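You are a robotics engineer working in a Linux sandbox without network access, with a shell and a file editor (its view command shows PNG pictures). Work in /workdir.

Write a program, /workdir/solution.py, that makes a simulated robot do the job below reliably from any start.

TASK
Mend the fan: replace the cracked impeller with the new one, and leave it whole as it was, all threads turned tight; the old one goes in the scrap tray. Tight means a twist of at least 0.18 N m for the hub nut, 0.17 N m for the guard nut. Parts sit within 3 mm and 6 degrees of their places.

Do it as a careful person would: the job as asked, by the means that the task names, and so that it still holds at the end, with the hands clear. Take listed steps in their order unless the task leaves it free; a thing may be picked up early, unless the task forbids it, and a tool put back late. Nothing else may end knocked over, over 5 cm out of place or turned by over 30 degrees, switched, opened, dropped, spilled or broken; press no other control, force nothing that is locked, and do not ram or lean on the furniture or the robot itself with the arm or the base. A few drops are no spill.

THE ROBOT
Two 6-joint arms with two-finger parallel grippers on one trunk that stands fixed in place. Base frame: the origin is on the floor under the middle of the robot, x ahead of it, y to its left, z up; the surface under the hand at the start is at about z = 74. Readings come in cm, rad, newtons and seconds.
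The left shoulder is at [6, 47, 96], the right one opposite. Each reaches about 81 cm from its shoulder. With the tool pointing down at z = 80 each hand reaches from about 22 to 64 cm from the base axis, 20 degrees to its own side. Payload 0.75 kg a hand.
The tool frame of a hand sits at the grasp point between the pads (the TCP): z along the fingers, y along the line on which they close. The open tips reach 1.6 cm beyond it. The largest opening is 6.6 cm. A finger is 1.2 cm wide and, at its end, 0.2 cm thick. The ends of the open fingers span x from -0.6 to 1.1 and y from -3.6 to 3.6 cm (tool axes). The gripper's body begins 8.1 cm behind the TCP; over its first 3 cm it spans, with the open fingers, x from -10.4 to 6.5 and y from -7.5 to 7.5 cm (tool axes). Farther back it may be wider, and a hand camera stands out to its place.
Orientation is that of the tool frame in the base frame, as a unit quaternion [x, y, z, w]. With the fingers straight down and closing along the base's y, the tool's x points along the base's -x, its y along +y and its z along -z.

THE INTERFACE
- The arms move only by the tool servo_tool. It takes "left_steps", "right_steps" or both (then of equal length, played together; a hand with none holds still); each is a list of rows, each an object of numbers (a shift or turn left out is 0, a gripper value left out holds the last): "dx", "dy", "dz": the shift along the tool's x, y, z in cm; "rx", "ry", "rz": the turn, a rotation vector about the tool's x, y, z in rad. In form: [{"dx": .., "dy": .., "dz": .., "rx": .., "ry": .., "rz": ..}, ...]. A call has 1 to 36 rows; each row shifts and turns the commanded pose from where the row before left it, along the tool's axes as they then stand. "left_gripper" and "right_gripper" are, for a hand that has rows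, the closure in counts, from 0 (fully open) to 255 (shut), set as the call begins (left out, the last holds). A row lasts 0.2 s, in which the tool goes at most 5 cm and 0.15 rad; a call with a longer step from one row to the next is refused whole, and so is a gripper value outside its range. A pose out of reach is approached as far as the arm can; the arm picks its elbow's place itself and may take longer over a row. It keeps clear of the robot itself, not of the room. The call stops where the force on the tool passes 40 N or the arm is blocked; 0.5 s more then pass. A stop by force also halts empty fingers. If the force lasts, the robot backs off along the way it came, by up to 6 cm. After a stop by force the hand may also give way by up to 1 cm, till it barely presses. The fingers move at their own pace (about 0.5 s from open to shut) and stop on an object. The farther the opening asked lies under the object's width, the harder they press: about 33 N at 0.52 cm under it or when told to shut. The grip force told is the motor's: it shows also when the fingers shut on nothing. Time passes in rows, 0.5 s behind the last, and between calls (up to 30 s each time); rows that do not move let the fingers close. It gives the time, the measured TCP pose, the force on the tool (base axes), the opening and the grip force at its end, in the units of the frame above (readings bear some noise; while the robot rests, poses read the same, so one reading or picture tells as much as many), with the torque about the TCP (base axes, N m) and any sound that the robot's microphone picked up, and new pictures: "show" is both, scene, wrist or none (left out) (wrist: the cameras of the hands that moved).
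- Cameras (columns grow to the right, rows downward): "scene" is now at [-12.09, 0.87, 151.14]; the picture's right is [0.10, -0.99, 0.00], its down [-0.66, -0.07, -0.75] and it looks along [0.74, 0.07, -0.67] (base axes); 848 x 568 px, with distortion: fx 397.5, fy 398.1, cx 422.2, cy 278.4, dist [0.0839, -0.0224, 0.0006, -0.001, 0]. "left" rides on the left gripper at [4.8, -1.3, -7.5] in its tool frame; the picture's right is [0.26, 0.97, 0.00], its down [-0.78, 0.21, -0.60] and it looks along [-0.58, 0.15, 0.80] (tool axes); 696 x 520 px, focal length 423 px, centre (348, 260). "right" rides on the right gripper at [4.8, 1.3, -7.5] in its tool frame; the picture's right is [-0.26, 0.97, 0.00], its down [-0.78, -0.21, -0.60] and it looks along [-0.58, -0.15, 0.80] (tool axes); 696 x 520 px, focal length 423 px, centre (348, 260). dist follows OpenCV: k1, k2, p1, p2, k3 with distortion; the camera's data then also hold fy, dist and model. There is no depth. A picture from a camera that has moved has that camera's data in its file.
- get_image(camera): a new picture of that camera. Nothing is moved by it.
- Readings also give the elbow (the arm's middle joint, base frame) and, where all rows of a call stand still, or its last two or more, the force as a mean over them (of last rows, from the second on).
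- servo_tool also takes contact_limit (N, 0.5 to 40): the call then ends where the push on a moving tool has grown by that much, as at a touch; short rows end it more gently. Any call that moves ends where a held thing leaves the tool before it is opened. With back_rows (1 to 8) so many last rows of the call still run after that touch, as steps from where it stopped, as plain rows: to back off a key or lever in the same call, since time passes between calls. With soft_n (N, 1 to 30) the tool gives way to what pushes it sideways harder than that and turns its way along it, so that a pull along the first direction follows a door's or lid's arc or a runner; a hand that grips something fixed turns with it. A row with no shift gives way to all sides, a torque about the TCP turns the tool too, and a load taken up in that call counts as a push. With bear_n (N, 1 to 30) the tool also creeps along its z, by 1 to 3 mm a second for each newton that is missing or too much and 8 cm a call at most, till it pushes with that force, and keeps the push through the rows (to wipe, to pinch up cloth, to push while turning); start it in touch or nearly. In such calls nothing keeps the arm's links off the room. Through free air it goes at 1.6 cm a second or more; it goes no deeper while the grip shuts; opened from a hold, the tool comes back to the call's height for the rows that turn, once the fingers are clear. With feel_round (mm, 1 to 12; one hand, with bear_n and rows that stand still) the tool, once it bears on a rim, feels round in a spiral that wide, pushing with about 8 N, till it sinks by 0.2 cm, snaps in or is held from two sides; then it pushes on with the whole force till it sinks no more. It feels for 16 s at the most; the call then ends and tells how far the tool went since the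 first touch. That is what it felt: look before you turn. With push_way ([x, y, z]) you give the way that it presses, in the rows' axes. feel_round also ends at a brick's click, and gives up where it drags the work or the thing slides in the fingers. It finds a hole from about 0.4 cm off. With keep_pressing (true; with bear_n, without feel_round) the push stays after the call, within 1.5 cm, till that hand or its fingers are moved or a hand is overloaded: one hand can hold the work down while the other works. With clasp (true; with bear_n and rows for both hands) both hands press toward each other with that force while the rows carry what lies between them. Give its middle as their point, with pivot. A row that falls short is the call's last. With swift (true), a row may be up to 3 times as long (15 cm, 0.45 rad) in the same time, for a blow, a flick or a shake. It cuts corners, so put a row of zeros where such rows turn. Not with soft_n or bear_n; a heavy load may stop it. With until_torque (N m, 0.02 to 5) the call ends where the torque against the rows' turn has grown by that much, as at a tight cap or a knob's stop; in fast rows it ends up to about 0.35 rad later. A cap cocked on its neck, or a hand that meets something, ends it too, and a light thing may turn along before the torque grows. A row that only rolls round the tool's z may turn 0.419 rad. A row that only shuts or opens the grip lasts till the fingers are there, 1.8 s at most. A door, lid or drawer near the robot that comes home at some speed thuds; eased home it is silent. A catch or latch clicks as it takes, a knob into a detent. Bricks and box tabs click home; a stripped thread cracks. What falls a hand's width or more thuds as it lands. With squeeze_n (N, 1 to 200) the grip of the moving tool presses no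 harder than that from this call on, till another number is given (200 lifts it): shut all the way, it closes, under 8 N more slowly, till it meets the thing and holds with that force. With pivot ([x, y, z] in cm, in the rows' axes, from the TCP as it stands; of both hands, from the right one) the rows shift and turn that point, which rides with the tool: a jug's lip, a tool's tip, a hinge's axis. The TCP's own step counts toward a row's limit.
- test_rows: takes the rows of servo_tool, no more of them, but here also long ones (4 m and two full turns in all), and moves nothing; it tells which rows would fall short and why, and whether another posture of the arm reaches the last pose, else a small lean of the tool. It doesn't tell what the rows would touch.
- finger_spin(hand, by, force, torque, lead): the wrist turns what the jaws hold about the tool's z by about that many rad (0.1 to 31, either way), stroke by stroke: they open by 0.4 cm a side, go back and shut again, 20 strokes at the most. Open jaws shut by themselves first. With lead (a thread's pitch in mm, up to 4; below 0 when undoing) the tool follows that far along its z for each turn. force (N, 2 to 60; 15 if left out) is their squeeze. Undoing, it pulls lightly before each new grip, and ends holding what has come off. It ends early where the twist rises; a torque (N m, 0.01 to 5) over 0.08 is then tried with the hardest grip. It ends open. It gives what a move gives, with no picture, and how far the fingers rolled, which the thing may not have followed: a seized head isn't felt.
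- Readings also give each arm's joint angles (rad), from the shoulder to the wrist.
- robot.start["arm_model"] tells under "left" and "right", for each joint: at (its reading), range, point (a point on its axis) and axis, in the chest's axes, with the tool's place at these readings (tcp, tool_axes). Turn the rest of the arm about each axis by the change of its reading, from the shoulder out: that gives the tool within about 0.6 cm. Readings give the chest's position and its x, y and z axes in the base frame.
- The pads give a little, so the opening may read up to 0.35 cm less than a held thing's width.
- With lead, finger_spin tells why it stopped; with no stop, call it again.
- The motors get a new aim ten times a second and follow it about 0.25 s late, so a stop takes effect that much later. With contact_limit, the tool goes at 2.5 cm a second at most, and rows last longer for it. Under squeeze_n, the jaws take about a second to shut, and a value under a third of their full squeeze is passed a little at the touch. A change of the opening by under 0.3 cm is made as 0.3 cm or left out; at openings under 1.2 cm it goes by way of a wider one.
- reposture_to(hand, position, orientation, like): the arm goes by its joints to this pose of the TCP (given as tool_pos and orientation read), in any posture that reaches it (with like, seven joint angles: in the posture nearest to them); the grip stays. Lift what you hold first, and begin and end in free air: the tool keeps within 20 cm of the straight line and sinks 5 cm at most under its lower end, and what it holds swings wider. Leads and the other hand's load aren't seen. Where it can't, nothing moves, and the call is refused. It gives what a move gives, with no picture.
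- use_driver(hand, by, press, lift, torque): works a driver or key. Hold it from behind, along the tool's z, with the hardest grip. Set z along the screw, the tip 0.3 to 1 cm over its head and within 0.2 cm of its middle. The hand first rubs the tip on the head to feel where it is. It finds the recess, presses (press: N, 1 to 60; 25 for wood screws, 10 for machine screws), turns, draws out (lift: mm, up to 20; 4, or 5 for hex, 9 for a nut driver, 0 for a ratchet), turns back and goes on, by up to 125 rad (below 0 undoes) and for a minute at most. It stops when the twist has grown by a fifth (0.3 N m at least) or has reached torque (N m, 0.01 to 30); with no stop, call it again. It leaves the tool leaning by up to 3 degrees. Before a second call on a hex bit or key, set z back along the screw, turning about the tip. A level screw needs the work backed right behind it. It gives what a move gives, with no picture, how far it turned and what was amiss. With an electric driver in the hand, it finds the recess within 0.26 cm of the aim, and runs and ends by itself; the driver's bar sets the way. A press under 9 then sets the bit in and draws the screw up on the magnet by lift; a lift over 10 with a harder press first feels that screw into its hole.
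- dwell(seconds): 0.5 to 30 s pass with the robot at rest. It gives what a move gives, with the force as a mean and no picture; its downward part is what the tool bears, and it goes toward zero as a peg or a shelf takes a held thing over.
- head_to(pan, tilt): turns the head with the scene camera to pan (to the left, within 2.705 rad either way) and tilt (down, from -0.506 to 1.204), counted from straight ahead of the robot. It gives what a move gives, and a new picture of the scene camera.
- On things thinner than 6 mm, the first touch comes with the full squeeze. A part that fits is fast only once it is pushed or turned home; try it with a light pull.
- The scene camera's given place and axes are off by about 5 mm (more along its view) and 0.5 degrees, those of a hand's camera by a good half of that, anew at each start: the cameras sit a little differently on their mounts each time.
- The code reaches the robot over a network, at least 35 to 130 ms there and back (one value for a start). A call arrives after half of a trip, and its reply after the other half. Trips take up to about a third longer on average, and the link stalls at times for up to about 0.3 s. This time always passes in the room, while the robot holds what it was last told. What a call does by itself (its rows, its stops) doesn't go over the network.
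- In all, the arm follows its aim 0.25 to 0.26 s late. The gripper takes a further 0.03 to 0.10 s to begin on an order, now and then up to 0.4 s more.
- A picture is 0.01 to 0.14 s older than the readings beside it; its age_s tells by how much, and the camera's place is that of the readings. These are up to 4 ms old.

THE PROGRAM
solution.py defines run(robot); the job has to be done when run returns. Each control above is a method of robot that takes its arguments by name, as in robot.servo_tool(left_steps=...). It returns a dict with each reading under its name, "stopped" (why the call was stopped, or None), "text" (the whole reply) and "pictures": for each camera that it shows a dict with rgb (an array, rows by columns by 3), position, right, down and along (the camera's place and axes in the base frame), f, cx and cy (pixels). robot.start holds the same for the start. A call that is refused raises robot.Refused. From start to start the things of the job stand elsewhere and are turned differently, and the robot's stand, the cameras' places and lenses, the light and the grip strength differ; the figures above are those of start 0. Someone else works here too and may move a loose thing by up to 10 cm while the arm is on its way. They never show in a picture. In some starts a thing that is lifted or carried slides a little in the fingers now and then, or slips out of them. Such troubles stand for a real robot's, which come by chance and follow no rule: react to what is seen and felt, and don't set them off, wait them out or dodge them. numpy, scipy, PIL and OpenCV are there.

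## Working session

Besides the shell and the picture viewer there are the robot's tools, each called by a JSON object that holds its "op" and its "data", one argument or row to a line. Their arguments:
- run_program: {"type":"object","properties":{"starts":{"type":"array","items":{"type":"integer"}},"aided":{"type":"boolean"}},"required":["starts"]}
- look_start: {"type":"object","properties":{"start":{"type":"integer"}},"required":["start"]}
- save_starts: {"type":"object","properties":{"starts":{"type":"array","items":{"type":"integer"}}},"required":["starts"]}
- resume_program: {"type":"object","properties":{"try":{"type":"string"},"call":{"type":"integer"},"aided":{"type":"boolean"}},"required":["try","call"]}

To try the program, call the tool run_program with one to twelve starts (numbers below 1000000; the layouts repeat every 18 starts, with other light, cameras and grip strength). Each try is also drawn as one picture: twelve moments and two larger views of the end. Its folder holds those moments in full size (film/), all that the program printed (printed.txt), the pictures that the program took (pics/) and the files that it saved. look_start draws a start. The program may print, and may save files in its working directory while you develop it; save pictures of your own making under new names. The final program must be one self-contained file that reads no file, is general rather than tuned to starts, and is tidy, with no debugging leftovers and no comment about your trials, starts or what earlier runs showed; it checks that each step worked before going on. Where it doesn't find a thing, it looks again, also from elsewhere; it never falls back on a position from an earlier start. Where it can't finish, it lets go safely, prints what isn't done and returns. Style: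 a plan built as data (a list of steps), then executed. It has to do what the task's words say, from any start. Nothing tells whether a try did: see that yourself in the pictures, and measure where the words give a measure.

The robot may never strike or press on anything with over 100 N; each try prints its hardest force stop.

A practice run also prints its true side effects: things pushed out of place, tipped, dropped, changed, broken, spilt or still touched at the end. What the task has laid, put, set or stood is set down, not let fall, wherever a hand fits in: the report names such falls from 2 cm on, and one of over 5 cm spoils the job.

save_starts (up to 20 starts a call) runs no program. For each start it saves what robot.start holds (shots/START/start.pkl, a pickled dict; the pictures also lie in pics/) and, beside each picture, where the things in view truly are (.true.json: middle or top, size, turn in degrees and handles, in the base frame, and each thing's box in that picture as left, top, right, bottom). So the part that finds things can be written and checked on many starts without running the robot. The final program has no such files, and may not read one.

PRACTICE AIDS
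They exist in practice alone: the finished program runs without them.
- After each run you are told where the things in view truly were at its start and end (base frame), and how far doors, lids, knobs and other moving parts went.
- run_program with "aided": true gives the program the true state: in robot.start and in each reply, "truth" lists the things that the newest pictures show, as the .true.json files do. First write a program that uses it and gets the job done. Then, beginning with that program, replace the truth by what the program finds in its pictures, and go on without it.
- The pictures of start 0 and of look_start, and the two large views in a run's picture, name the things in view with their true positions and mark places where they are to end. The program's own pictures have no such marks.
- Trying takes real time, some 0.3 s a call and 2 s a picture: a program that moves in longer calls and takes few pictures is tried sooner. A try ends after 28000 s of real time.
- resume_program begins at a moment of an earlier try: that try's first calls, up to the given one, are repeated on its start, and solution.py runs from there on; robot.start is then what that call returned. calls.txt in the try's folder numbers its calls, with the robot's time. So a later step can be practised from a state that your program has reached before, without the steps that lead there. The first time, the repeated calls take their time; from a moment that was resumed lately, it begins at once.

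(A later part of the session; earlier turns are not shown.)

{"op": "run_program", "data": {
  "starts": [101,102,103,104,105,106,107,108,109,110,111,112]
}}

```text
start 101: the program ran to its end; ended at 2586 s after 1822 calls; force stops 0; side effects: none; picture: runs/066_start101/film.png
truly, at the start (base frame, cm): fan frame middle [38.8, 5.1, 79.7], turned -152.0 degrees; new impeller middle [34.7, 42.7, 76.0], turned -58.0 degrees; fan guard middle [39.3, 4.1, 86.3], turned -152.0 degrees; hub nut middle [38.8, 5.1, 85.0], turned -152.0 degrees; guard nut middle [43.5, -3.7, 85.7], turned -152.0 degrees; guard nut middle [44.0, 13.5, 85.7], turned -152.0 degrees; guard nut middle [28.9, 5.3, 85.7], turned -152.0 degrees; cracked impeller middle [38.8, 5.0, 81.8], turned -152.0 degrees; fan scrap top [39.6, -25.7, 74.4], turned -117.0 degrees; scrap tray middle [39.6, -25.7, 75.7], turned -117.0 degrees; leaflet middle [72.0, -5.3, 87.3], turned -96.0 degrees
truly, at the end (base frame, cm): fan frame middle [38.1, 5.1, 79.7], turned -162.0 degrees; new impeller middle [38.1, 5.0, 81.8], turned 132.0 degrees; fan guard middle [38.4, 4.1, 86.3], turned -162.0 degrees; hub nut middle [38.1, 5.1, 85.0], turned -61.0 degrees; guard nut middle [41.2, -4.3, 85.7], turned -109.0 degrees; guard nut middle [44.7, 12.5, 85.7], turned -77.0 degrees; guard nut middle [28.4, 7.1, 85.7], turned -90.0 degrees; cracked impeller middle [39.7, -25.8, 76.4], turned -106.0 degrees; fan scrap top [39.6, -25.7, 74.4], turned -117.0 degrees; scrap tray middle [39.6, -25.7, 75.7], turned -117.0 degrees
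hub nut tight: 0.38 N m
trouble: a guard nut jammed
trouble: a guard nut jammed
trouble: a guard nut jammed
guard nuts tight: 0.35 N m at 14 degrees past the seat, 0.45 N m at 13 degrees past the seat, 0.50 N m at 13 degrees past the seat
done: the fan is mended

start 102: the program ran to its end; ended at 6759 s after 4863 calls; force stops 0; side effects: fan frame is still touched; picture: runs/066_start102/film.png
truly, at the start (base frame, cm): fan frame middle [37.2, 10.9, 79.7], turned -111.0 degrees; new impeller middle [34.3, 43.9, 76.0], turned -84.0 degrees; fan guard middle [38.2, 10.6, 86.3], turned -111.0 degrees; hub nut middle [37.2, 10.9, 85.0], turned -111.0 degrees; guard nut middle [46.4, 7.4, 85.7], turned -111.0 degrees; guard nut middle [35.6, 20.7, 85.7], turned -111.0 degrees; guard nut middle [29.5, 4.7, 85.7], turned -111.0 degrees; cracked impeller middle [37.2, 10.9, 81.8], turned -111.0 degrees; fan scrap top [43.5, -17.1, 74.4], turned -87.0 degrees; leaflet middle [65.5, 24.4, 87.3], turned -84.0 degrees; scrap tray middle [43.5, -17.1, 75.7], turned -87.0 degrees
truly, at the end (base frame, cm): fan frame middle [25.7, 27.9, 79.7], turned -81.0 degrees; new impeller middle [25.7, 28.0, 81.8], turned 8.0 degrees; fan guard middle [26.7, 28.1, 86.3], turned -81.0 degrees; hub nut middle [25.7, 27.9, 85.0], turned 16.0 degrees; guard nut middle [35.5, 29.5, 85.7], turned 61.0 degrees; guard nut middle [19.5, 35.7, 85.7], turned 46.0 degrees; guard nut middle [22.1, 18.7, 85.7], turned 166.0 degrees; cracked impeller middle [43.4, -16.7, 76.4], turned -107.0 degrees; fan scrap top [43.5, -17.1, 74.4], turned -87.0 degrees; scrap tray middle [43.5, -17.1, 75.7], turned -87.0 degrees
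hub nut tight: 0.35 N m
trouble: the guard slipped out of the fingers
trouble: a guard nut jammed
trouble: a guard nut jammed
trouble: a guard nut jammed
trouble: a guard nut jammed
trouble: the left arm was stopped: stopped in row 8 (left hand): the held thing left the tool; the commanded pose is now the measured one
trouble: the left arm was stopped: stopped in row 16 (left hand): the held thing left the tool; the commanded pose is now the measured one
trouble: a guard nut jammed
trouble: a guard nut jammed
trouble: the fingers didn't close on the guard nut
trouble: a guard nut jammed
trouble: a guard nut jammed
trouble: a guard nut jammed
not done: tighten the guard nuts; put the fan back in its place; take the hands clear

start 103: the program ran to its end; ended at 2496 s after 1611 calls; force stops 0; side effects: none; picture: runs/066_start103/film.png
truly, at the start (base frame, cm): fan frame middle [43.5, 16.4, 79.7], turned -126.0 degrees; new impeller middle [52.3, 42.8, 76.0], turned -81.0 degrees; fan guard middle [44.3, 15.7, 86.3], turned -126.0 degrees; hub nut middle [43.5, 16.4, 85.0], turned -126.0 degrees; guard nut middle [51.5, 10.5, 85.7], turned -126.0 degrees; guard nut middle [44.5, 26.2, 85.7], turned -126.0 degrees; guard nut middle [34.4, 12.4, 85.7], turned -126.0 degrees; cracked impeller middle [43.5, 16.4, 81.8], turned -126.0 degrees; fan scrap top [46.4, -18.1, 74.4], turned -81.0 degrees; scrap tray middle [46.4, -18.1, 75.7], turned -81.0 degrees
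truly, at the end (base frame, cm): fan frame middle [43.0, 16.6, 79.7], turned -128.0 degrees; new impeller middle [43.0, 16.7, 81.8], turned -26.0 degrees; fan guard middle [43.8, 15.9, 86.3], turned -128.0 degrees; hub nut middle [43.0, 16.6, 85.0], turned -34.0 degrees; guard nut middle [50.7, 10.5, 85.7], turned -29.0 degrees; guard nut middle [44.4, 26.4, 85.7], turned -46.0 degrees; guard nut middle [33.8, 12.9, 85.7], turned -59.0 degrees; cracked impeller middle [45.3, -17.9, 76.4], turned -37.0 degrees; fan scrap top [46.4, -18.1, 74.4], turned -81.0 degrees; scrap tray middle [46.4, -18.1, 75.7], turned -81.0 degrees
trouble: the fingers don't get to the middle of the guard nut
trouble: the new impeller slipped out of the fingers
trouble: the new impeller slipped out of the fingers
hub nut tight: 0.40 N m
trouble: a guard nut jammed
guard nuts tight: 0.32 N m at 13 degrees past the seat, 0.32 N m at 14 degrees past the seat, 0.53 N m at 14 degrees past the seat
done: the fan is mended

start 104: the program ran to its end; ended at 3087 s after 2138 calls; force stops 0; side effects: none; picture: runs/066_start104/film.png
truly, at the start (base frame, cm): fan frame middle [41.7, 9.4, 79.7], turned -87.0 degrees; new impeller middle [39.5, 38.4, 76.0], turned -8.0 degrees; fan guard middle [42.7, 9.5, 86.3], turned -87.0 degrees; hub nut middle [41.7, 9.4, 85.0], turned -87.0 degrees; guard nut middle [51.6, 10.0, 85.7], turned -87.0 degrees; guard nut middle [36.3, 17.7, 85.7], turned -87.0 degrees; guard nut middle [37.2, 0.6, 85.7], turned -87.0 degrees; cracked impeller middle [41.7, 9.4, 81.8], turned -87.0 degrees; fan scrap top [41.8, -25.2, 74.4], turned -64.0 degrees; scrap tray middle [41.8, -25.2, 75.7], turned -64.0 degrees
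truly, at the end (base frame, cm): fan frame middle [41.7, 9.2, 79.7], turned -83.0 degrees; new impeller middle [41.7, 9.1, 81.8], turned 69.0 degrees; fan guard middle [42.7, 9.3, 86.3], turned -82.0 degrees; guard nut middle [51.5, 10.4, 85.7], turned 55.0 degrees; guard nut middle [35.7, 17.1, 85.7], turned -1.0 degrees; guard nut middle [37.8, 0.0, 85.7], turned -63.0 degrees; cracked impeller middle [42.0, -25.0, 76.4], turned -93.0 degrees; fan scrap top [41.8, -25.2, 74.4], turned -64.0 degrees; scrap tray middle [41.8, -25.2, 75.7], turned -64.0 degrees
trouble: the guard nut slipped out of the fingers
hub nut tight: 0.39 N m
trouble: the guard slipped out of the fingers
trouble: the guard nut doesn't show where it should be
trouble: a guard nut jammed
guard nuts tight: 0.53 N m at 13 degrees past the seat, 0.31 N m at 15 degrees past the seat, 0.30 N m at 14 degrees past the seat
done: the fan is mended

start 105: the program ran to its end; ended at 1892 s after 1285 calls; force stops 0; side effects: none; picture: runs/066_start105/film.png
truly, at the start (base frame, cm): fan frame middle [35.5, -0.5, 79.7], turned -89.0 degrees; new impeller middle [37.8, 28.5, 76.0], turned -177.0 degrees; fan guard middle [36.5, -0.5, 86.3], turned -89.0 degrees; hub nut middle [35.5, -0.5, 85.0], turned -89.0 degrees; guard nut middle [45.4, -0.3, 85.7], turned -89.0 degrees; guard nut middle [30.3, 7.9, 85.7], turned -89.0 degrees; guard nut middle [30.7, -9.2, 85.7], turned -89.0 degrees; cracked impeller middle [35.5, -0.5, 81.8], turned -89.0 degrees; fan scrap top [36.9, -30.0, 74.4], turned -86.0 degrees; scrap tray middle [36.9, -30.0, 75.7], turned -86.0 degrees; torch middle [75.8, -41.0, 76.2], turned -75.0 degrees
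truly, at the end (base frame, cm): fan frame middle [35.9, -0.1, 79.7], turned -86.0 degrees; new impeller middle [35.9, -0.2, 81.8], turned -167.0 degrees; fan guard middle [36.9, 0.0, 86.3], turned -86.0 degrees; hub nut middle [35.9, -0.1, 85.0], turned 7.0 degrees; guard nut middle [45.8, 0.7, 85.7], turned 12.0 degrees; guard nut middle [30.3, 8.1, 85.7], turned -2.0 degrees; guard nut middle [31.6, -9.0, 85.7], turned -17.0 degrees; cracked impeller middle [37.4, -30.2, 76.4], turned -76.0 degrees; fan scrap top [36.9, -30.0, 74.4], turned -86.0 degrees; scrap tray middle [36.9, -30.0, 75.7], turned -86.0 degrees
hub nut tight: 0.39 N m
guard nuts tight: 0.52 N m at 14 degrees past the seat, 0.38 N m at 14 degrees past the seat, 0.39 N m at 16 degrees past the seat
done: the fan is mended

start 106: the program ran to its end; ended at 3038 s after 2046 calls; force stops 0; side effects: none; picture: runs/066_start106/film.png
truly, at the start (base frame, cm): fan frame middle [38.4, 7.4, 79.7], turned -61.0 degrees; new impeller middle [51.4, 34.4, 76.0], turned 90.0 degrees; fan guard middle [39.4, 7.9, 86.3], turned -61.0 degrees; hub nut middle [38.4, 7.4, 85.0], turned -61.0 degrees; guard nut middle [47.1, 12.2, 85.7], turned -61.0 degrees; guard nut middle [30.0, 12.5, 85.7], turned -61.0 degrees; guard nut middle [38.2, -2.5, 85.7], turned -61.0 degrees; cracked impeller middle [38.4, 7.4, 81.8], turned -61.0 degrees; fan scrap top [45.6, -26.2, 74.4], turned -86.0 degrees; scrap tray middle [45.6, -26.2, 75.7], turned -86.0 degrees; leaflet middle [70.2, -6.0, 87.3], turned -89.0 degrees
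truly, at the end (base frame, cm): fan frame middle [38.5, 8.1, 79.7], turned -70.0 degrees; new impeller middle [38.5, 8.1, 81.8], turned 145.0 degrees; fan guard middle [39.5, 8.5, 86.3], turned -70.0 degrees; hub nut middle [38.5, 8.1, 85.0], turned 29.0 degrees; guard nut middle [47.8, 11.5, 85.7], turned 119.0 degrees; guard nut middle [30.9, 14.4, 85.7], turned 60.0 degrees; guard nut middle [36.8, -1.6, 85.7], turned -1.0 degrees; cracked impeller middle [45.4, -25.0, 76.4], turned -65.0 degrees; fan scrap top [45.6, -26.2, 74.4], turned -86.0 degrees; scrap tray middle [45.6, -26.2, 75.7], turned -86.0 degrees
hub nut tight: 0.40 N m
trouble: the guard in the fingers doesn't show where it should be
trouble: the guard in the fingers doesn't show where it should be
trouble: the guard slipped out of the fingers
trouble: the guard nut doesn't show where it should be
trouble: the guard nut doesn't show where it should be
trouble: the guard nut doesn't find its place
guard nuts tight: 0.38 N m at 14 degrees past the seat, 0.48 N m at 11 degrees past the seat, 0.45 N m at 14 degrees past the seat
done: the fan is mended

start 107: the program ran to its end; ended at 4976 s after 3450 calls; force stops 0; side effects: none; picture: runs/066_start107/film.png
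truly, at the start (base frame, cm): fan frame middle [46.9, 13.2, 79.7], turned -120.0 degrees; new impeller middle [48.3, 45.9, 76.0], turned 137.0 degrees; fan guard middle [47.9, 12.7, 86.3], turned -120.0 degrees; hub nut middle [46.9, 13.2, 85.0], turned -120.0 degrees; guard nut middle [55.5, 8.3, 85.7], turned -120.0 degrees; guard nut middle [46.9, 23.1, 85.7], turned -120.0 degrees; guard nut middle [38.4, 8.2, 85.7], turned -120.0 degrees; cracked impeller middle [47.0, 13.2, 81.8], turned -120.0 degrees; fan scrap top [42.2, -16.0, 74.4], turned -110.0 degrees; scrap tray middle [42.2, -16.0, 75.7], turned -110.0 degrees
truly, at the end (base frame, cm): fan frame middle [47.3, 13.5, 79.7], turned -130.0 degrees; new impeller middle [47.4, 13.4, 81.8], turned 110.0 degrees; fan guard middle [48.2, 12.8, 86.3], turned -130.0 degrees; hub nut middle [47.3, 13.5, 85.0], turned -27.0 degrees; guard nut middle [54.9, 7.1, 85.7], turned 14.0 degrees; guard nut middle [49.0, 23.2, 85.7], turned 2.0 degrees; guard nut middle [38.0, 10.0, 85.7], turned -107.0 degrees; cracked impeller middle [42.8, -16.2, 76.4], turned -40.0 degrees; fan scrap top [42.2, -16.0, 74.4], turned -110.0 degrees; scrap tray middle [42.2, -16.0, 75.7], turned -110.0 degrees
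trouble: the new impeller doesn't show where it should be
hub nut tight: 0.42 N m
trouble: the guard nut doesn't find its place
trouble: the guard nut doesn't find its place
trouble: the guard nut doesn't find its place
trouble: the thread of the guard nut hasn't taken
trouble: row 4 steps farther than a row can; nothing moved
trouble: the guard nut doesn't find its place
trouble: a guard nut jammed
trouble: a guard nut jammed
trouble: a guard nut jammed
trouble: a guard nut jammed
guard nuts tight: 0.35 N m at 14 degrees past the seat, 0.51 N m at 11 degrees past the seat, 0.48 N m at 16 degrees past the seat
done: the fan is mended

start 108: the program ran to its end; ended at 2150 s after 1434 calls; force stops 0; side effects: none; picture: runs/066_start108/film.png
truly, at the start (base frame, cm): fan frame middle [46.2, 12.3, 79.7], turned -112.0 degrees; new impeller middle [46.9, 45.9, 76.0], turned 107.0 degrees; fan guard middle [47.2, 11.9, 86.3], turned -112.0 degrees; hub nut middle [46.2, 12.3, 85.0], turned -112.0 degrees; guard nut middle [55.3, 8.6, 85.7], turned -112.0 degrees; guard nut middle [44.8, 22.1, 85.7], turned -112.0 degrees; guard nut middle [38.4, 6.2, 85.7], turned -112.0 degrees; cracked impeller middle [46.2, 12.3, 81.8], turned -112.0 degrees; fan scrap top [43.3, -22.4, 74.4], turned -118.0 degrees; scrap tray middle [43.3, -22.4, 75.7], turned -118.0 degrees
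truly, at the end (base frame, cm): fan frame middle [45.9, 11.7, 79.7], turned -115.0 degrees; new impeller middle [45.9, 11.7, 81.8], turned -10.0 degrees; fan guard middle [46.8, 11.3, 86.3], turned -116.0 degrees; hub nut middle [45.9, 11.7, 85.0], turned -17.0 degrees; guard nut middle [54.8, 7.5, 85.7], turned -12.0 degrees; guard nut middle [45.1, 21.6, 85.7], turned -32.0 degrees; guard nut middle [37.7, 6.1, 85.7], turned -45.0 degrees; cracked impeller middle [43.8, -22.5, 76.4], turned -38.0 degrees; fan scrap top [43.3, -22.4, 74.4], turned -118.0 degrees; scrap tray middle [43.3, -22.4, 75.7], turned -118.0 degrees
hub nut tight: 0.37 N m
trouble: a guard nut jammed
trouble: a guard nut jammed
guard nuts tight: 0.48 N m at 10 degrees past the seat, 0.42 N m at 14 degrees past the seat, 0.47 N m at 12 degrees past the seat
done: the fan is mended

start 109: the program ran to its end; ended at 4648 s after 3189 calls; force stops 0; side effects: none; picture: runs/066_start109/film.png
truly, at the start (base frame, cm): fan frame middle [41.7, 22.0, 79.7], turned -72.0 degrees; new impeller middle [52.4, 58.6, 76.0], turned 141.0 degrees; fan guard middle [42.7, 22.3, 86.3], turned -72.0 degrees; hub nut middle [41.7, 22.0, 85.0], turned -72.0 degrees; guard nut middle [51.1, 25.1, 85.7], turned -72.0 degrees; guard nut middle [34.3, 28.5, 85.7], turned -72.0 degrees; guard nut middle [39.7, 12.3, 85.7], turned -72.0 degrees; cracked impeller middle [41.7, 22.0, 81.8], turned -72.0 degrees; fan scrap top [37.0, -15.7, 74.4], turned -89.0 degrees; scrap tray middle [37.0, -15.7, 75.7], turned -89.0 degrees; leaflet middle [73.5, 12.2, 87.3], turned -105.0 degrees
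truly, at the end (base frame, cm): fan frame middle [41.5, 22.2, 79.7], turned -82.0 degrees; new impeller middle [41.4, 22.1, 81.8], turned 94.0 degrees; fan guard middle [42.5, 22.3, 86.3], turned -82.0 degrees; hub nut middle [41.5, 22.2, 85.0], turned 16.0 degrees; guard nut middle [51.3, 23.5, 85.7], turned 60.0 degrees; guard nut middle [35.4, 30.0, 85.7], turned 47.0 degrees; guard nut middle [37.7, 13.0, 85.7], turned 31.0 degrees; cracked impeller middle [37.1, -15.8, 76.4], turned -79.0 degrees; fan scrap top [37.0, -15.7, 74.4], turned -89.0 degrees; scrap tray middle [37.0, -15.7, 75.7], turned -89.0 degrees
hub nut tight: 0.39 N m
trouble: the guard slipped out of the fingers
trouble: a guard nut jammed
trouble: a guard nut jammed
trouble: a guard nut jammed
trouble: a guard nut jammed
trouble: a guard nut jammed
trouble: a guard nut jammed
trouble: a guard nut jammed
trouble: the left arm was stopped: stopped in row 18 (left hand): the held thing left the tool; the commanded pose is now the measured one
trouble: the left arm was stopped: stopped in row 24 (left hand): the held thing left the tool; the commanded pose is now the measured one
guard nuts tight: 0.54 N m at 11 degrees past the seat, 0.32 N m at 13 degrees past the seat, 0.30 N m at 15 degrees past the seat
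done: the fan is mended

start 110: the program ran to its end; ended at 5850 s after 4594 calls; force stops 0; side effects: none; picture: runs/066_start110/film.png
truly, at the start (base frame, cm): fan frame middle [43.2, 6.6, 79.7], turned -107.0 degrees; new impeller middle [53.1, 45.7, 76.0], turned 138.0 degrees; fan guard middle [44.2, 6.3, 86.3], turned -107.0 degrees; hub nut middle [43.2, 6.6, 85.0], turned -107.0 degrees; guard nut middle [52.7, 3.7, 85.7], turned -107.0 degrees; guard nut middle [41.0, 16.3, 85.7], turned -107.0 degrees; guard nut middle [36.0, -0.1, 85.7], turned -107.0 degrees; cracked impeller middle [43.2, 6.6, 81.8], turned -107.0 degrees; fan scrap top [36.4, -22.1, 74.4], turned -86.0 degrees; scrap tray middle [36.4, -22.1, 75.7], turned -86.0 degrees; leaflet middle [75.6, 4.5, 87.3], turned -107.0 degrees
truly, at the end (base frame, cm): fan frame middle [31.4, 10.4, 79.7], turned -105.0 degrees; new impeller middle [31.5, 10.4, 81.8], turned -169.0 degrees; fan guard middle [32.6, 10.1, 86.3], turned -105.0 degrees; hub nut middle [31.4, 10.4, 85.0], turned -19.0 degrees; guard nut middle [41.0, 7.8, 85.8], turned 97.0 degrees; guard nut middle [28.9, 20.0, 85.8], turned -88.0 degrees; guard nut middle [24.4, 3.4, 85.7], turned -38.0 degrees; cracked impeller middle [36.6, -21.8, 76.4], turned -106.0 degrees; fan scrap top [36.4, -22.1, 74.4], turned -86.0 degrees; scrap tray middle [36.4, -22.1, 75.7], turned -86.0 degrees
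hub nut tight: 0.36 N m
trouble: a guard nut jammed
trouble: the corners of a guard nut can't be felt
trouble: the corners of a guard nut can't be felt
trouble: the corners of a guard nut can't be felt
trouble: the corners of a guard nut can't be felt
trouble: the corners of a guard nut can't be felt
trouble: the corners of a guard nut can't be felt
trouble: the corners of a guard nut can't be felt
trouble: the corners of a guard nut can't be felt
trouble: the corners of a guard nut can't be felt
trouble: the corners of a guard nut can't be felt
trouble: the corners of a guard nut can't be felt
not done: tighten the guard nuts; put the fan back in its place; take the hands clear

start 111: the program ran to its end; ended at 1869 s after 1319 calls; force stops 0; side effects: none; picture: runs/066_start111/film.png
truly, at the start (base frame, cm): fan frame middle [40.3, 10.6, 79.7], turned -91.0 degrees; new impeller middle [42.1, 39.6, 76.0], turned -129.0 degrees; fan guard middle [41.4, 10.6, 86.3], turned -91.0 degrees; hub nut middle [40.3, 10.6, 85.0], turned -91.0 degrees; guard nut middle [50.2, 10.5, 85.7], turned -91.0 degrees; guard nut middle [35.5, 19.3, 85.7], turned -91.0 degrees; guard nut middle [35.2, 2.1, 85.7], turned -91.0 degrees; cracked impeller middle [40.3, 10.6, 81.8], turned -91.0 degrees; fan scrap top [38.5, -18.6, 74.4], turned -73.0 degrees; scrap tray middle [38.5, -18.6, 75.7], turned -73.0 degrees
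truly, at the end (base frame, cm): fan frame middle [40.6, 11.3, 79.7], turned -88.0 degrees; new impeller middle [40.5, 11.3, 81.8], turned 0.0 degrees; fan guard middle [41.6, 11.4, 86.3], turned -88.0 degrees; guard nut middle [50.5, 11.7, 85.7], turned 10.0 degrees; guard nut middle [35.3, 19.7, 85.7], turned -3.0 degrees; guard nut middle [36.0, 2.5, 85.7], turned -19.0 degrees; cracked impeller middle [38.5, -18.7, 76.4], turned -93.0 degrees; fan scrap top [38.5, -18.6, 74.4], turned -73.0 degrees; scrap tray middle [38.5, -18.6, 75.7], turned -73.0 degrees
hub nut tight: 0.38 N m
guard nuts tight: 0.41 N m at 14 degrees past the seat, 0.40 N m at 13 degrees past the seat, 0.38 N m at 14 degrees past the seat
done: the fan is mended

start 112: the program ran to its end; ended at 3266 s after 2147 calls; force stops 0; side effects: none; picture: runs/066_start112/film.png
truly, at the start (base frame, cm): fan frame middle [42.0, 5.8, 79.7], turned -72.0 degrees; new impeller middle [41.7, 37.0, 76.0], turned -171.0 degrees; fan guard middle [43.0, 6.1, 86.3], turned -72.0 degrees; hub nut middle [42.0, 5.8, 85.0], turned -72.0 degrees; guard nut middle [51.4, 8.9, 85.7], turned -72.0 degrees; guard nut middle [34.6, 12.4, 85.7], turned -72.0 degrees; guard nut middle [40.0, -3.9, 85.7], turned -72.0 degrees; cracked impeller middle [42.0, 5.8, 81.8], turned -72.0 degrees; fan scrap top [37.2, -24.1, 74.4], turned -91.0 degrees; scrap tray middle [37.2, -24.1, 75.7], turned -91.0 degrees; leaflet middle [71.7, 3.8, 87.3], turned -102.0 degrees
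truly, at the end (base frame, cm): fan frame middle [42.5, 6.0, 79.7], turned -72.0 degrees; new impeller middle [42.5, 6.0, 81.8], turned -42.0 degrees; fan guard middle [43.5, 6.3, 86.3], turned -72.0 degrees; hub nut middle [42.5, 6.0, 85.0], turned 20.0 degrees; guard nut middle [51.9, 9.0, 85.7], turned -19.0 degrees; guard nut middle [35.1, 12.6, 85.7], turned 11.0 degrees; guard nut middle [40.4, -3.7, 85.7], turned 130.0 degrees; cracked impeller middle [37.4, -24.4, 76.4], turned -61.0 degrees; fan scrap top [37.2, -24.1, 74.4], turned -91.0 degrees; scrap tray middle [37.2, -24.1, 75.7], turned -91.0 degrees
trouble: the new impeller slipped out of the fingers
hub nut tight: 0.37 N m
trouble: the guard nut doesn't find its place
trouble: the guard nut doesn't show where it should be
trouble: the guard nut doesn't show where it should be
trouble: the guard nut doesn't find its place
trouble: the guard nut doesn't find its place
trouble: the guard nut doesn't show where it should be
trouble: the fingers don't get to the middle of the guard nut
guard nuts tight: 0.45 N m at 14 degrees past the seat, 0.43 N m at 14 degrees past the seat, 0.42 N m at 14 degrees past the seat
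done: the fan is mended
```

```bash
cd /workdir; nproc; ls runs/066_start110 runs/066_start110/film; ls runs/066_start110/pics | wc -l; sed -n 1200,1204p runs/066_start110/calls.txt | cut -c1-700; ls -la --time-style=full-iso runs/066_start*/film.png | cut -c30-
```

```text
2
runs/066_start110:
calls.txt
film
film.png
pics
printed.txt
solution.py

runs/066_start110/film:
00_0s.png
01_94s.png
02_238s.png
03_624s.png
04_927s.png
05_1422s.png
06_2048s.png
07_2522s.png
08_3100s.png
09_4011s.png
10_4933s.png
11_5850s.png
1408
1200 1761.7 s servo_tool
1201 1762.5 s servo_tool
1202 1763.3 s servo_tool
1203 1764.0 s servo_tool
1204 1764.8 s servo_tool
504 1970-01-01 00:00:00.000000000 +0000 runs/066_start101/film.png
631 1970-01-01 00:00:00.000000000 +0000 runs/066_start102/film.png
701 1970-01-01 00:00:00.000000000 +0000 runs/066_start103/film.png
394 1970-01-01 00:00:00.000000000 +0000 runs/066_start104/film.png
913 1970-01-01 00:00:00.000000000 +0000 runs/066_start105/film.png
210 1970-01-01 00:00:00.000000000 +0000 runs/066_start106/film.png
241 1970-01-01 00:00:00.000000000 +0000 runs/066_start107/film.png
281 1970-01-01 00:00:00.000000000 +0000 runs/066_start108/film.png
846 1970-01-01 00:00:00.000000000 +0000 runs/066_start109/film.png
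881 1970-01-01 00:00:00.000000000 +0000 runs/066_start110/film.png
559 1970-01-01 00:00:00.000000000 +0000 runs/066_start111/film.png
841 1970-01-01 00:00:00.000000000 +0000 runs/066_start112/film.png
```

View /workdir/runs/066_start110/film.png

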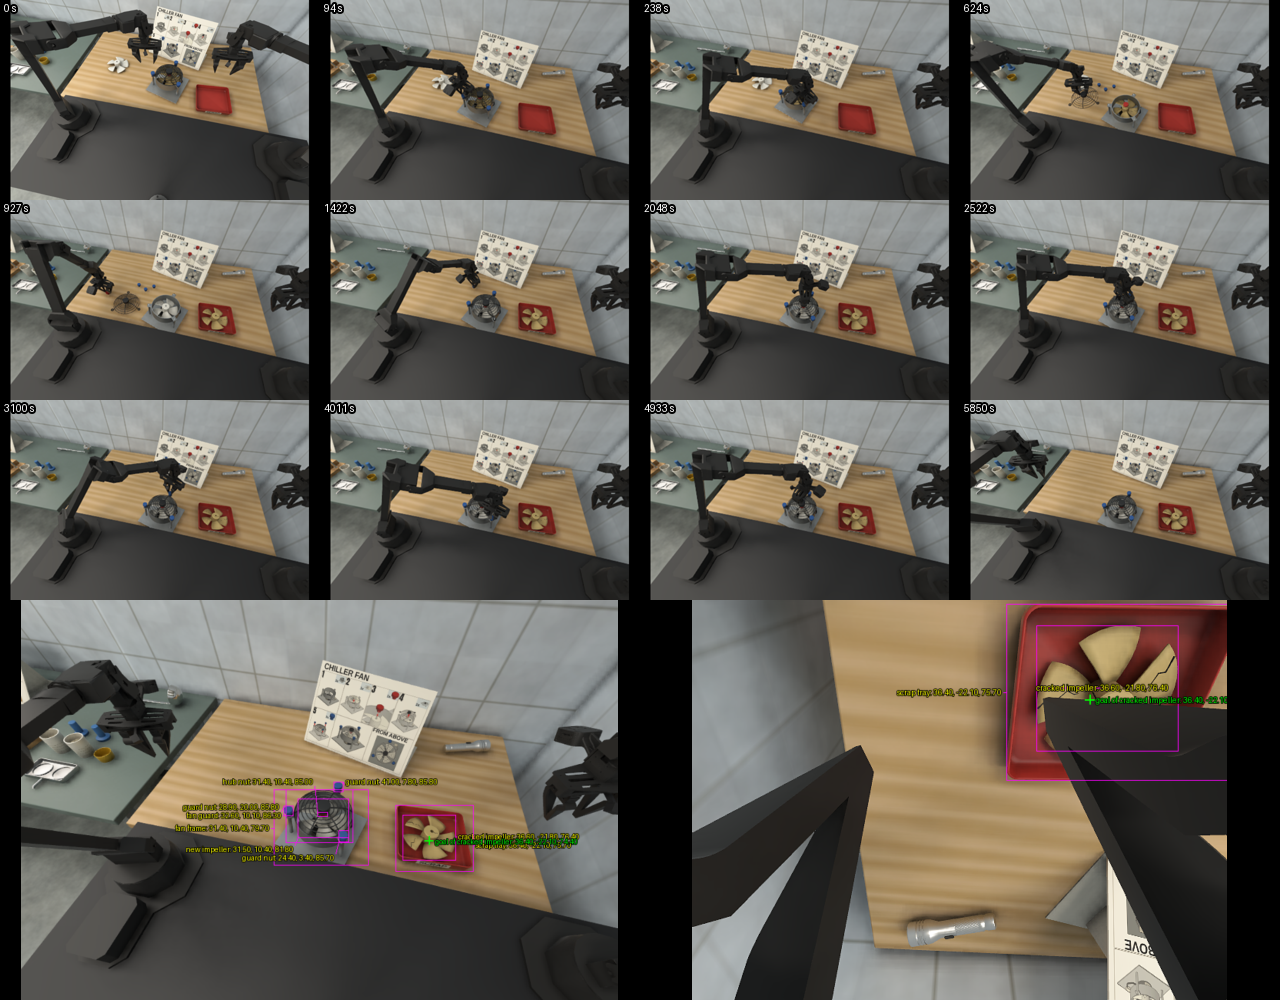

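```bash
cd /workdir && for r in 061 064 066; do echo "== $r"; for d in runs/${r}_start*; do echo -n "$(basename $d | cut -c10-):j$(grep -c jammed $d/printed.txt),p$(grep -c "nut doesn't find its" $d/printed.txt),s$(grep -c "guard nut doesn't show" $d/printed.txt),c$(grep -c "be felt" $d/printed.txt),h$(grep -c "held thing" $d/printed.txt) "; done; echo; done; grep -l "be felt" runs/*/printed.txt; grep -n "stopped\|efus" runs/066_start102/calls.txt runs/066_start109/calls.txt runs/066_start107/calls.txt | cut -c1-200; cat dev/fp.py; cat dev/fo.py
```

```text
== 061
118:j0,p0,s2,c0,h0 38:j0,p1,s0,c0,h0 41:j0,p0,s0,c0,h0 45:j0,p0,s0,c0,h0 47:j0,p0,s0,c0,h0 51:j1,p0,s0,c0,h0 55:j0,p0,s0,c0,h0 57:j0,p0,s0,c0,h0 62:j0,p0,s0,c0,h0 66:j2,p0,s0,c0,h0 68:j1,p0,s0,c0,h0 71:j1,p0,s0,c0,h0 
== 064
85:j0,p0,s0,c0,h0 86:j0,p0,s0,c0,h0 87:j0,p0,s0,c0,h0 88:j0,p0,s0,c0,h0 89:j0,p1,s0,c1,h0 90:j0,p0,s0,c0,h0 91:j0,p0,s0,c0,h0 92:j0,p0,s0,c0,h0 93:j0,p0,s0,c0,h0 94:j0,p0,s1,c0,h0 95:j0,p1,s0,c0,h0 96:j0,p0,s0,c0,h0 
== 066
101:j3,p0,s0,c0,h0 102:j9,p0,s0,c0,h2 103:j1,p0,s0,c0,h0 104:j1,p0,s1,c0,h0 105:j0,p0,s0,c0,h0 106:j0,p1,s2,c0,h0 107:j4,p4,s0,c0,h0 108:j2,p0,s0,c0,h0 109:j7,p0,s0,c0,h2 110:j1,p0,s0,c11,h0 111:j0,p0,s0,c0,h0 112:j0,p3,s3,c0,h0 
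runs/064_start89/printed.txt
runs/066_start110/printed.txt
# fp.py RUN n1 n2 ... : montage of a final run's pictures -> v/a.png
import sys, json, glob, cv2, numpy as np
run=sys.argv[1]; ims=[]
for n in sys.argv[2:]:
    f=glob.glob(f'runs/{run}/pics/{int(n):03d}_*.png')[0]; im=cv2.resize(cv2.imread(f),(696,520)); j=json.load(open(f[:-4]+'.json'))
    cv2.putText(im,n,(5,25),0,0.9,(0,255,255),2); ims.append(im); print(n, j.get('position'), j.get('along'))
while len(ims)%min(3,len(ims)): ims.append(ims[0]*0)
k=min(3,len(ims))
cv2.imwrite('v/a.png',cv2.resize(np.vstack([np.hstack(ims[i:i+k]) for i in range(0,len(ims),k)]),None,fx=.75,fy=.75))
"""offline views of a final-build run (camera poses from the json files)"""
import sys,json,glob; sys.path.insert(0,'/workdir/dev')
import numpy as np, cv2
exec(''.join(open(f).read()+'\n' for f in sorted(glob.glob('/workdir/src/p[1-9]*.py'))))
from replay import draw
np.set_printoptions(precision=2,suppress=True,linewidth=200)
def picture(run,n):
    f=glob.glob(f'/workdir/runs/{run}/pics/{int(n):03d}_left.png')[0]; j=json.load(open(f[:-4]+'.json'))
    return dict(j,rgb=cv2.imread(f)[:,:,::-1].copy())
r,a=np.array([0.26,0.97,0]),np.array([-0.58,0.15,0.80]); r/=length(r); a-=r*(a@r); a/=length(a)
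M0=pose((4.8,-1.3,-7.5),np.c_[r,np.cross(a,r),a])
def mount(run):
    ns=sorted(int(f.split("/")[-1].split("_")[0]) for f in glob.glob(f"/workdir/runs/{run}/pics/*_left.png"))[1:3]
    sights=[(View(picture(run,n),np.eye(4)),mounted(inverse(M0),fingers(w))) for n,w in zip(ns,(6.59,2.4))]
    starts=search(*sights[0],[pose((0,0,z)) for z in (-.5,-.25,0,.25,.5)],45,keep=5)
    fit=best(refine(sights,T,(0.3,0.3,0.3,0.006,0.006,0.006),prior=np.eye(4)) for T in starts)
    return M0@inverse(fit.pose)
def view(run,n,M,opening):
    p=picture(run,n); tool=camera_pose(p)@inverse(M0); v=View(p,tool@M); mask_fingers(v,tool,opening); v.tool=tool; return v
```

View /workdir/runs/066_start102/film.png

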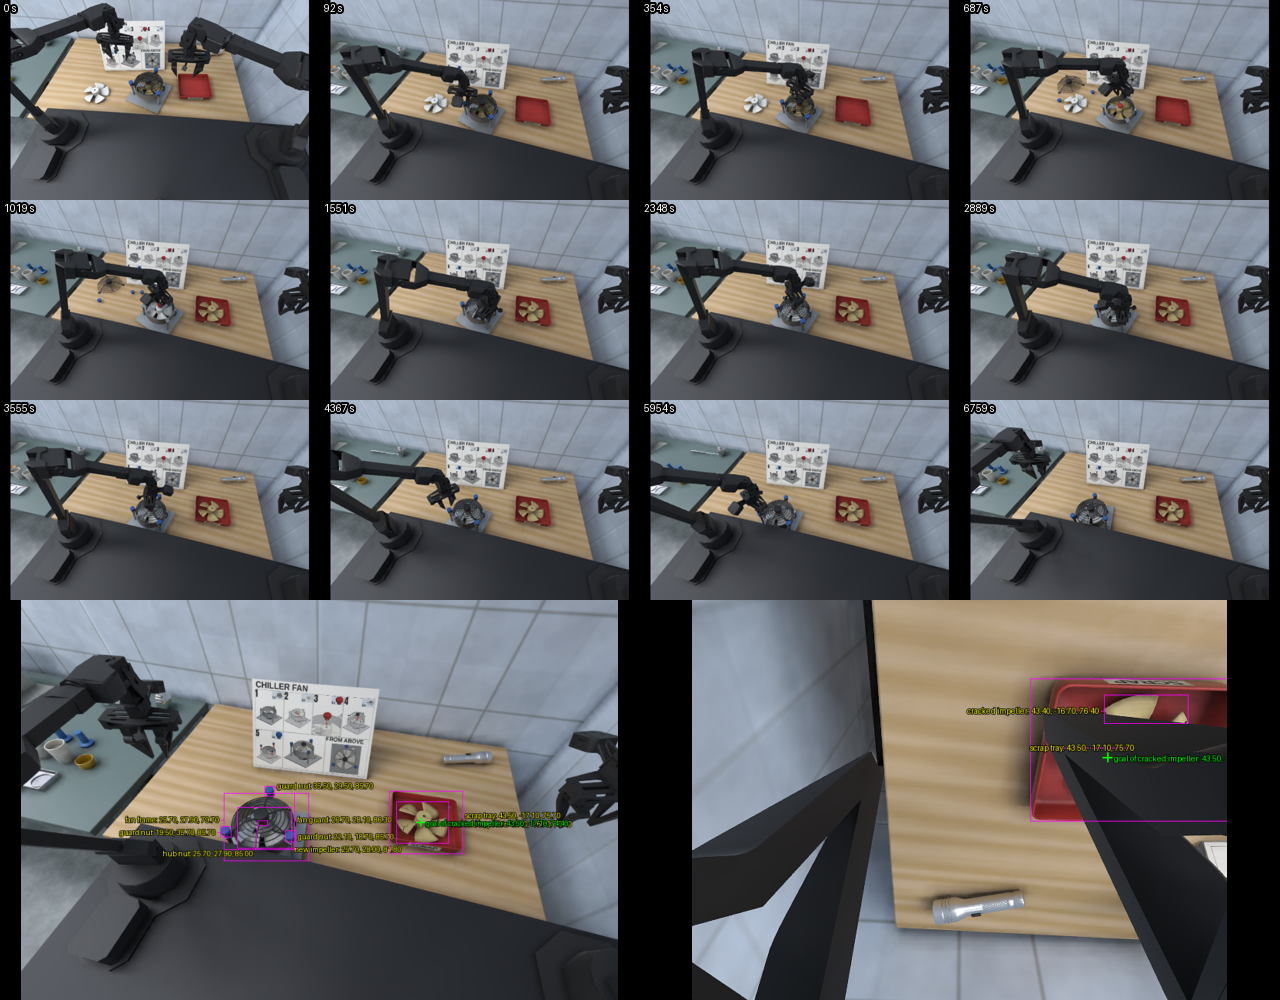

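```bash
cd /workdir && diff -r src_064 src | grep -v "^[0-9]\|^---" | cut -c1-190; grep -h "tight" runs/064_start*/printed.txt; grep -n "def knurl" -A28 src/p3_shapes.py
```

```text
diff -r src_064/p6_bench.py src/p6_bench.py
<         self.tried = []                                      # the tool's poses from which it was reached for in vain
>         self.tried = []                                      # the tool's pose and its own, each time it was reached for in vain
>     def odds(self, T):
>         """How much speaks for a pose beforehand: that it is upright does, and that it was reached for in vain doesn't."""
>         futile = sum(length((other - T)[:3, 3]) < 3 and other[:3, 2] @ T[:3, 2] > 0.85 for _, other in self.tried)
>         return (T[2, 2] > 0.98) - 2.5 * futile
> 
>     def impeller_on_shaft(self, view, doubt):
>         return best(refine([(view, impeller)], self.fan @ self.old.seat @ spin(turn), (doubt, doubt, doubt, 0.005, 0.005, 0.1))
>                     for turn in np.arange(0, TURN / 5, 0.06))
> 
>     def check_shaft(self, view):
>         """An impeller that slips out over the fan may fall straight back on its seat."""
>         for part in () if self.old.fitted or self.new.fitted else (self.old, self.new):
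>             if part.astray and self.impeller_on_shaft(view, 0.1).support > 0.7:
>                 part.fitted, part.astray, part.hold = True, False, None
>                 return
> 
<         for distance, bearing in product(distances, heading(hand.tool) + np.arange(12) * TURN / 12):
>         for apart, distance, bearing in product((1.5, 0.5), distances, heading(hand.tool) + np.arange(12) * TURN / 12):
<             if all(abs(wrap(bearing - other)) > 1.5 for other in taken) and intrusion(relief + 3, T, WIDEST) == 0 and hand.strain(T) < 1:
>             wanted = all(abs(wrap(bearing - other)) > apart for other in taken) and (apart > 1 or len(taken) < 2)
>             if wanted and intrusion(relief + 3, T, WIDEST) == 0 and hand.strain(T) < 1:
<                 scores.append([(fit.support - 0.5) * fit.count - 40 * doubt - 2 * length(apply(fit.pose - T, 1.3 * UP))
>                 scores.append([(fit.support - 0.5) * fit.count - 40 * doubt - 2 * length(apply(fit.pose - T, 1.3 * UP)) + part.odds(fit.pose)
<         last, tried = np.r_[part.pose[:2, 3], TABLE + 3], []
>         last, tried = np.r_[part.pose[:2, 3], min(self.relief(part)[cells(part.pose[:3, 3])] + 3, TABLE + 10)], []
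<                 futile = sum(length(rotvec(inverse(other) @ T)) < 0.4 for other in part.tried)
>                 futile = sum(length(rotvec(inverse(other) @ T)) < 0.4 for other, _ in part.tried)
>         if fit.support < 0.7 and part.is_nut and not part.fitted:
>             fit = fullest([fit] + [locate(view, part.shape, lifted(part.pose, lift), doubt or part.doubt, reach) for lift in (-0.5, 0.5)])
<         part.tried.append(self.grasp(hand, part, part.top + 5, roll, lean))
<         self.travel(hand, part.tried[-1], part.gape if usual else part.gape + 0.8)
>         T = self.grasp(hand, part, part.top + 5, roll, lean)
>         part.tried.append((T, part.pose))
>         self.travel(hand, T, part.gape if usual else part.gape + 0.8)
diff -r src_064/p7_job.py src/p7_job.py
< TRIES = 8
> TRIES = 12
<         """The head finds the tray; the empty hand then looks at it from the posture in which it will bring the impeller."""
>         """The head finds the tray; the empty hand then looks at it, if it can from the posture in which it will bring the impeller."""
<             self.travel(hand, lifted(self.place_in_tray(held), 9) @ inverse(held), WIDEST)
<             view = hand.look()
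>             if self.old.hold is None:
>                 self.travel(hand, lifted(self.place_in_tray(held), 9) @ inverse(held), WIDEST)
>                 view = hand.look()
>             else:
>                 view = next(self.look_round(hand, self.old, charted[:3, 3], (30, 36)))
<             part.pose = best(refine([(view, impeller)], self.fan @ part.seat @ spin(turn), (0.2, 0.2, 0.2, 0.005, 0.005, 0.1))
<                              for turn in np.arange(0, TURN / 5, 0.06)).pose
>             part.pose = self.impeller_on_shaft(view, 0.2).pose
<         lying = inverse(T) @ hand.tool @ hand.held
<         if lying[2, 3] > 1.3 or lying[2, 2] < 0.98:
>         lying = hand.tool @ hand.held
>         if lying[2, 3] > max(T[2, 3], TABLE) + 1.3 or lying[2, 2] < 0.97:
<             self.find_fan(self.left)
>             self.check_shaft(self.find_fan(self.left))
>         """Gives what went wrong, if anything did."""
<             return True
<             return False
>             return repr(trouble)[:50]
<             for failures in range(1, TRIES + 1):
<                 if self.attempt(step, self, *arguments):
>             troubles = []
>             for _ in range(TRIES):
>                 troubles.append(self.attempt(step, self, *arguments))
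>                 if troubles[-1] is None:
<                 self.attempt(self.back_off, failures % 2 == 0)
>                 self.attempt(self.back_off, troubles.count(troubles[-1]) % 2 == 0)
hub nut tight: 0.36 N m
guard nuts tight: 0.41 N m at 15 degrees past the seat, 0.53 N m at 13 degrees past the seat, 0.37 N m at 14 degrees past the seat
hub nut tight: 0.38 N m
guard nuts tight: 0.45 N m at 14 degrees past the seat, 0.38 N m at 13 degrees past the seat, 0.38 N m at 14 degrees past the seat
hub nut tight: 0.37 N m
guard nuts tight: 0.47 N m at 14 degrees past the seat, 0.49 N m at 13 degrees past the seat, 0.33 N m at 14 degrees past the seat
hub nut tight: 0.37 N m
guard nuts tight: 0.44 N m at 13 degrees past the seat, 0.53 N m at 14 degrees past the seat, 0.36 N m at 14 degrees past the seat
hub nut tight: 0.41 N m
not done: tighten the guard nuts; put the fan back in its place; take the hands clear
hub nut tight: 0.36 N m
guard nuts tight: 0.50 N m at 10 degrees past the seat, 0.49 N m at 14 degrees past the seat, 0.47 N m at 12 degrees past the seat
hub nut tight: 0.42 N m
guard nuts tight: 0.48 N m at 14 degrees past the seat, 0.52 N m at 14 degrees past the seat, 0.29 N m at 14 degrees past the seat
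not done: put the cracked impeller in the scrap tray; fit the new impeller; screw on the hub nut; tighten the hub nut; fit the guard; screw on guard nut 1; screw on guard nut 2; screw on guard nut 3; tighten the guard nuts; put the fan back in its place; take the hands clear
not done: put the cracked impeller in the scrap tray; fit the new impeller; screw on the hub nut; tighten the hub nut; fit the guard; screw on guard nut 1; screw on guard nut 2; screw on guard nut 3; tighten the guard nuts; put the fan back in its place; take the hands clear
hub nut tight: 0.35 N m
guard nuts tight: 0.46 N m at 12 degrees past the seat, 0.45 N m at 12 degrees past the seat, 0.34 N m at 14 degrees past the seat
hub nut tight: 0.40 N m
guard nuts tight: 0.45 N m at 11 degrees past the seat, 0.46 N m at 12 degrees past the seat, 0.45 N m at 11 degrees past the seat
hub nut tight: 0.35 N m
guard nuts tight: 0.54 N m at 14 degrees past the seat, 0.47 N m at 12 degrees past the seat, 0.35 N m at 14 degrees past the seat
150:def knurl(view, T):
151-    """By how much a guard nut at pose T has to be turned for its ridges to meet those in the picture; None if they don't show."""
152-    def far_rim(eye):
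153-        rim = circle(D.nut_r, D.nut_top - 0.05, 180, kind=BLUE)
154-        return only(rim, rim.outward @ eye < -0.15 * length(eye[:2]))
155-
156-    offset, clear, _, _ = view.match(far_rim, T, 5)
157-    if clear.sum() < 25:
158-        return None
159-    out = view.trace(far_rim, T)[0].outward @ T[:3, :3]
160-    around = np.arctan2(out[:, 1], out[:, 0])
161-    waves = np.array([wave(n * around) for n in (D.ridges, 1, 2) for wave in (np.cos, np.sin)] + [np.ones(len(out))]).T
162-    weight = clear
163-    for _ in range(3):
164-        parts = np.linalg.lstsq(waves * weight[:, None], offset * weight, rcond=None)[0]
165-        weight = clear / (1 + ((offset - waves @ parts) / 0.8) ** 2)
166-    return np.arctan2(parts[1], parts[0]) / D.ridges if length(parts[:2]) > 0.3 else None
167-
168-
169-# Groups of points whose convex hulls cover a part, to mask it out of a picture while it is held.
170-
171-def rings(r, *heights):
172-    return np.concatenate([circle(r, z, 16).points for z in heights])
173-
174-
175-def guard_hulls():
176-    hulls = [rings(D.knob_r, D.knob_foot, D.knob_top)] + [apply(post(k), rings(D.eyelet_r, D.rim_top, D.eyelet_top)) for k in range(3)]
177-    bends = np.c_[[D.knob_r] + D.ring_r, np.zeros(7), D.ring_z[:1] + D.ring_z]
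178-    wires = [circle(r, z, 30).points[np.arange(-1, 30)] for r, z in zip(D.ring_r, D.ring_z)]
```

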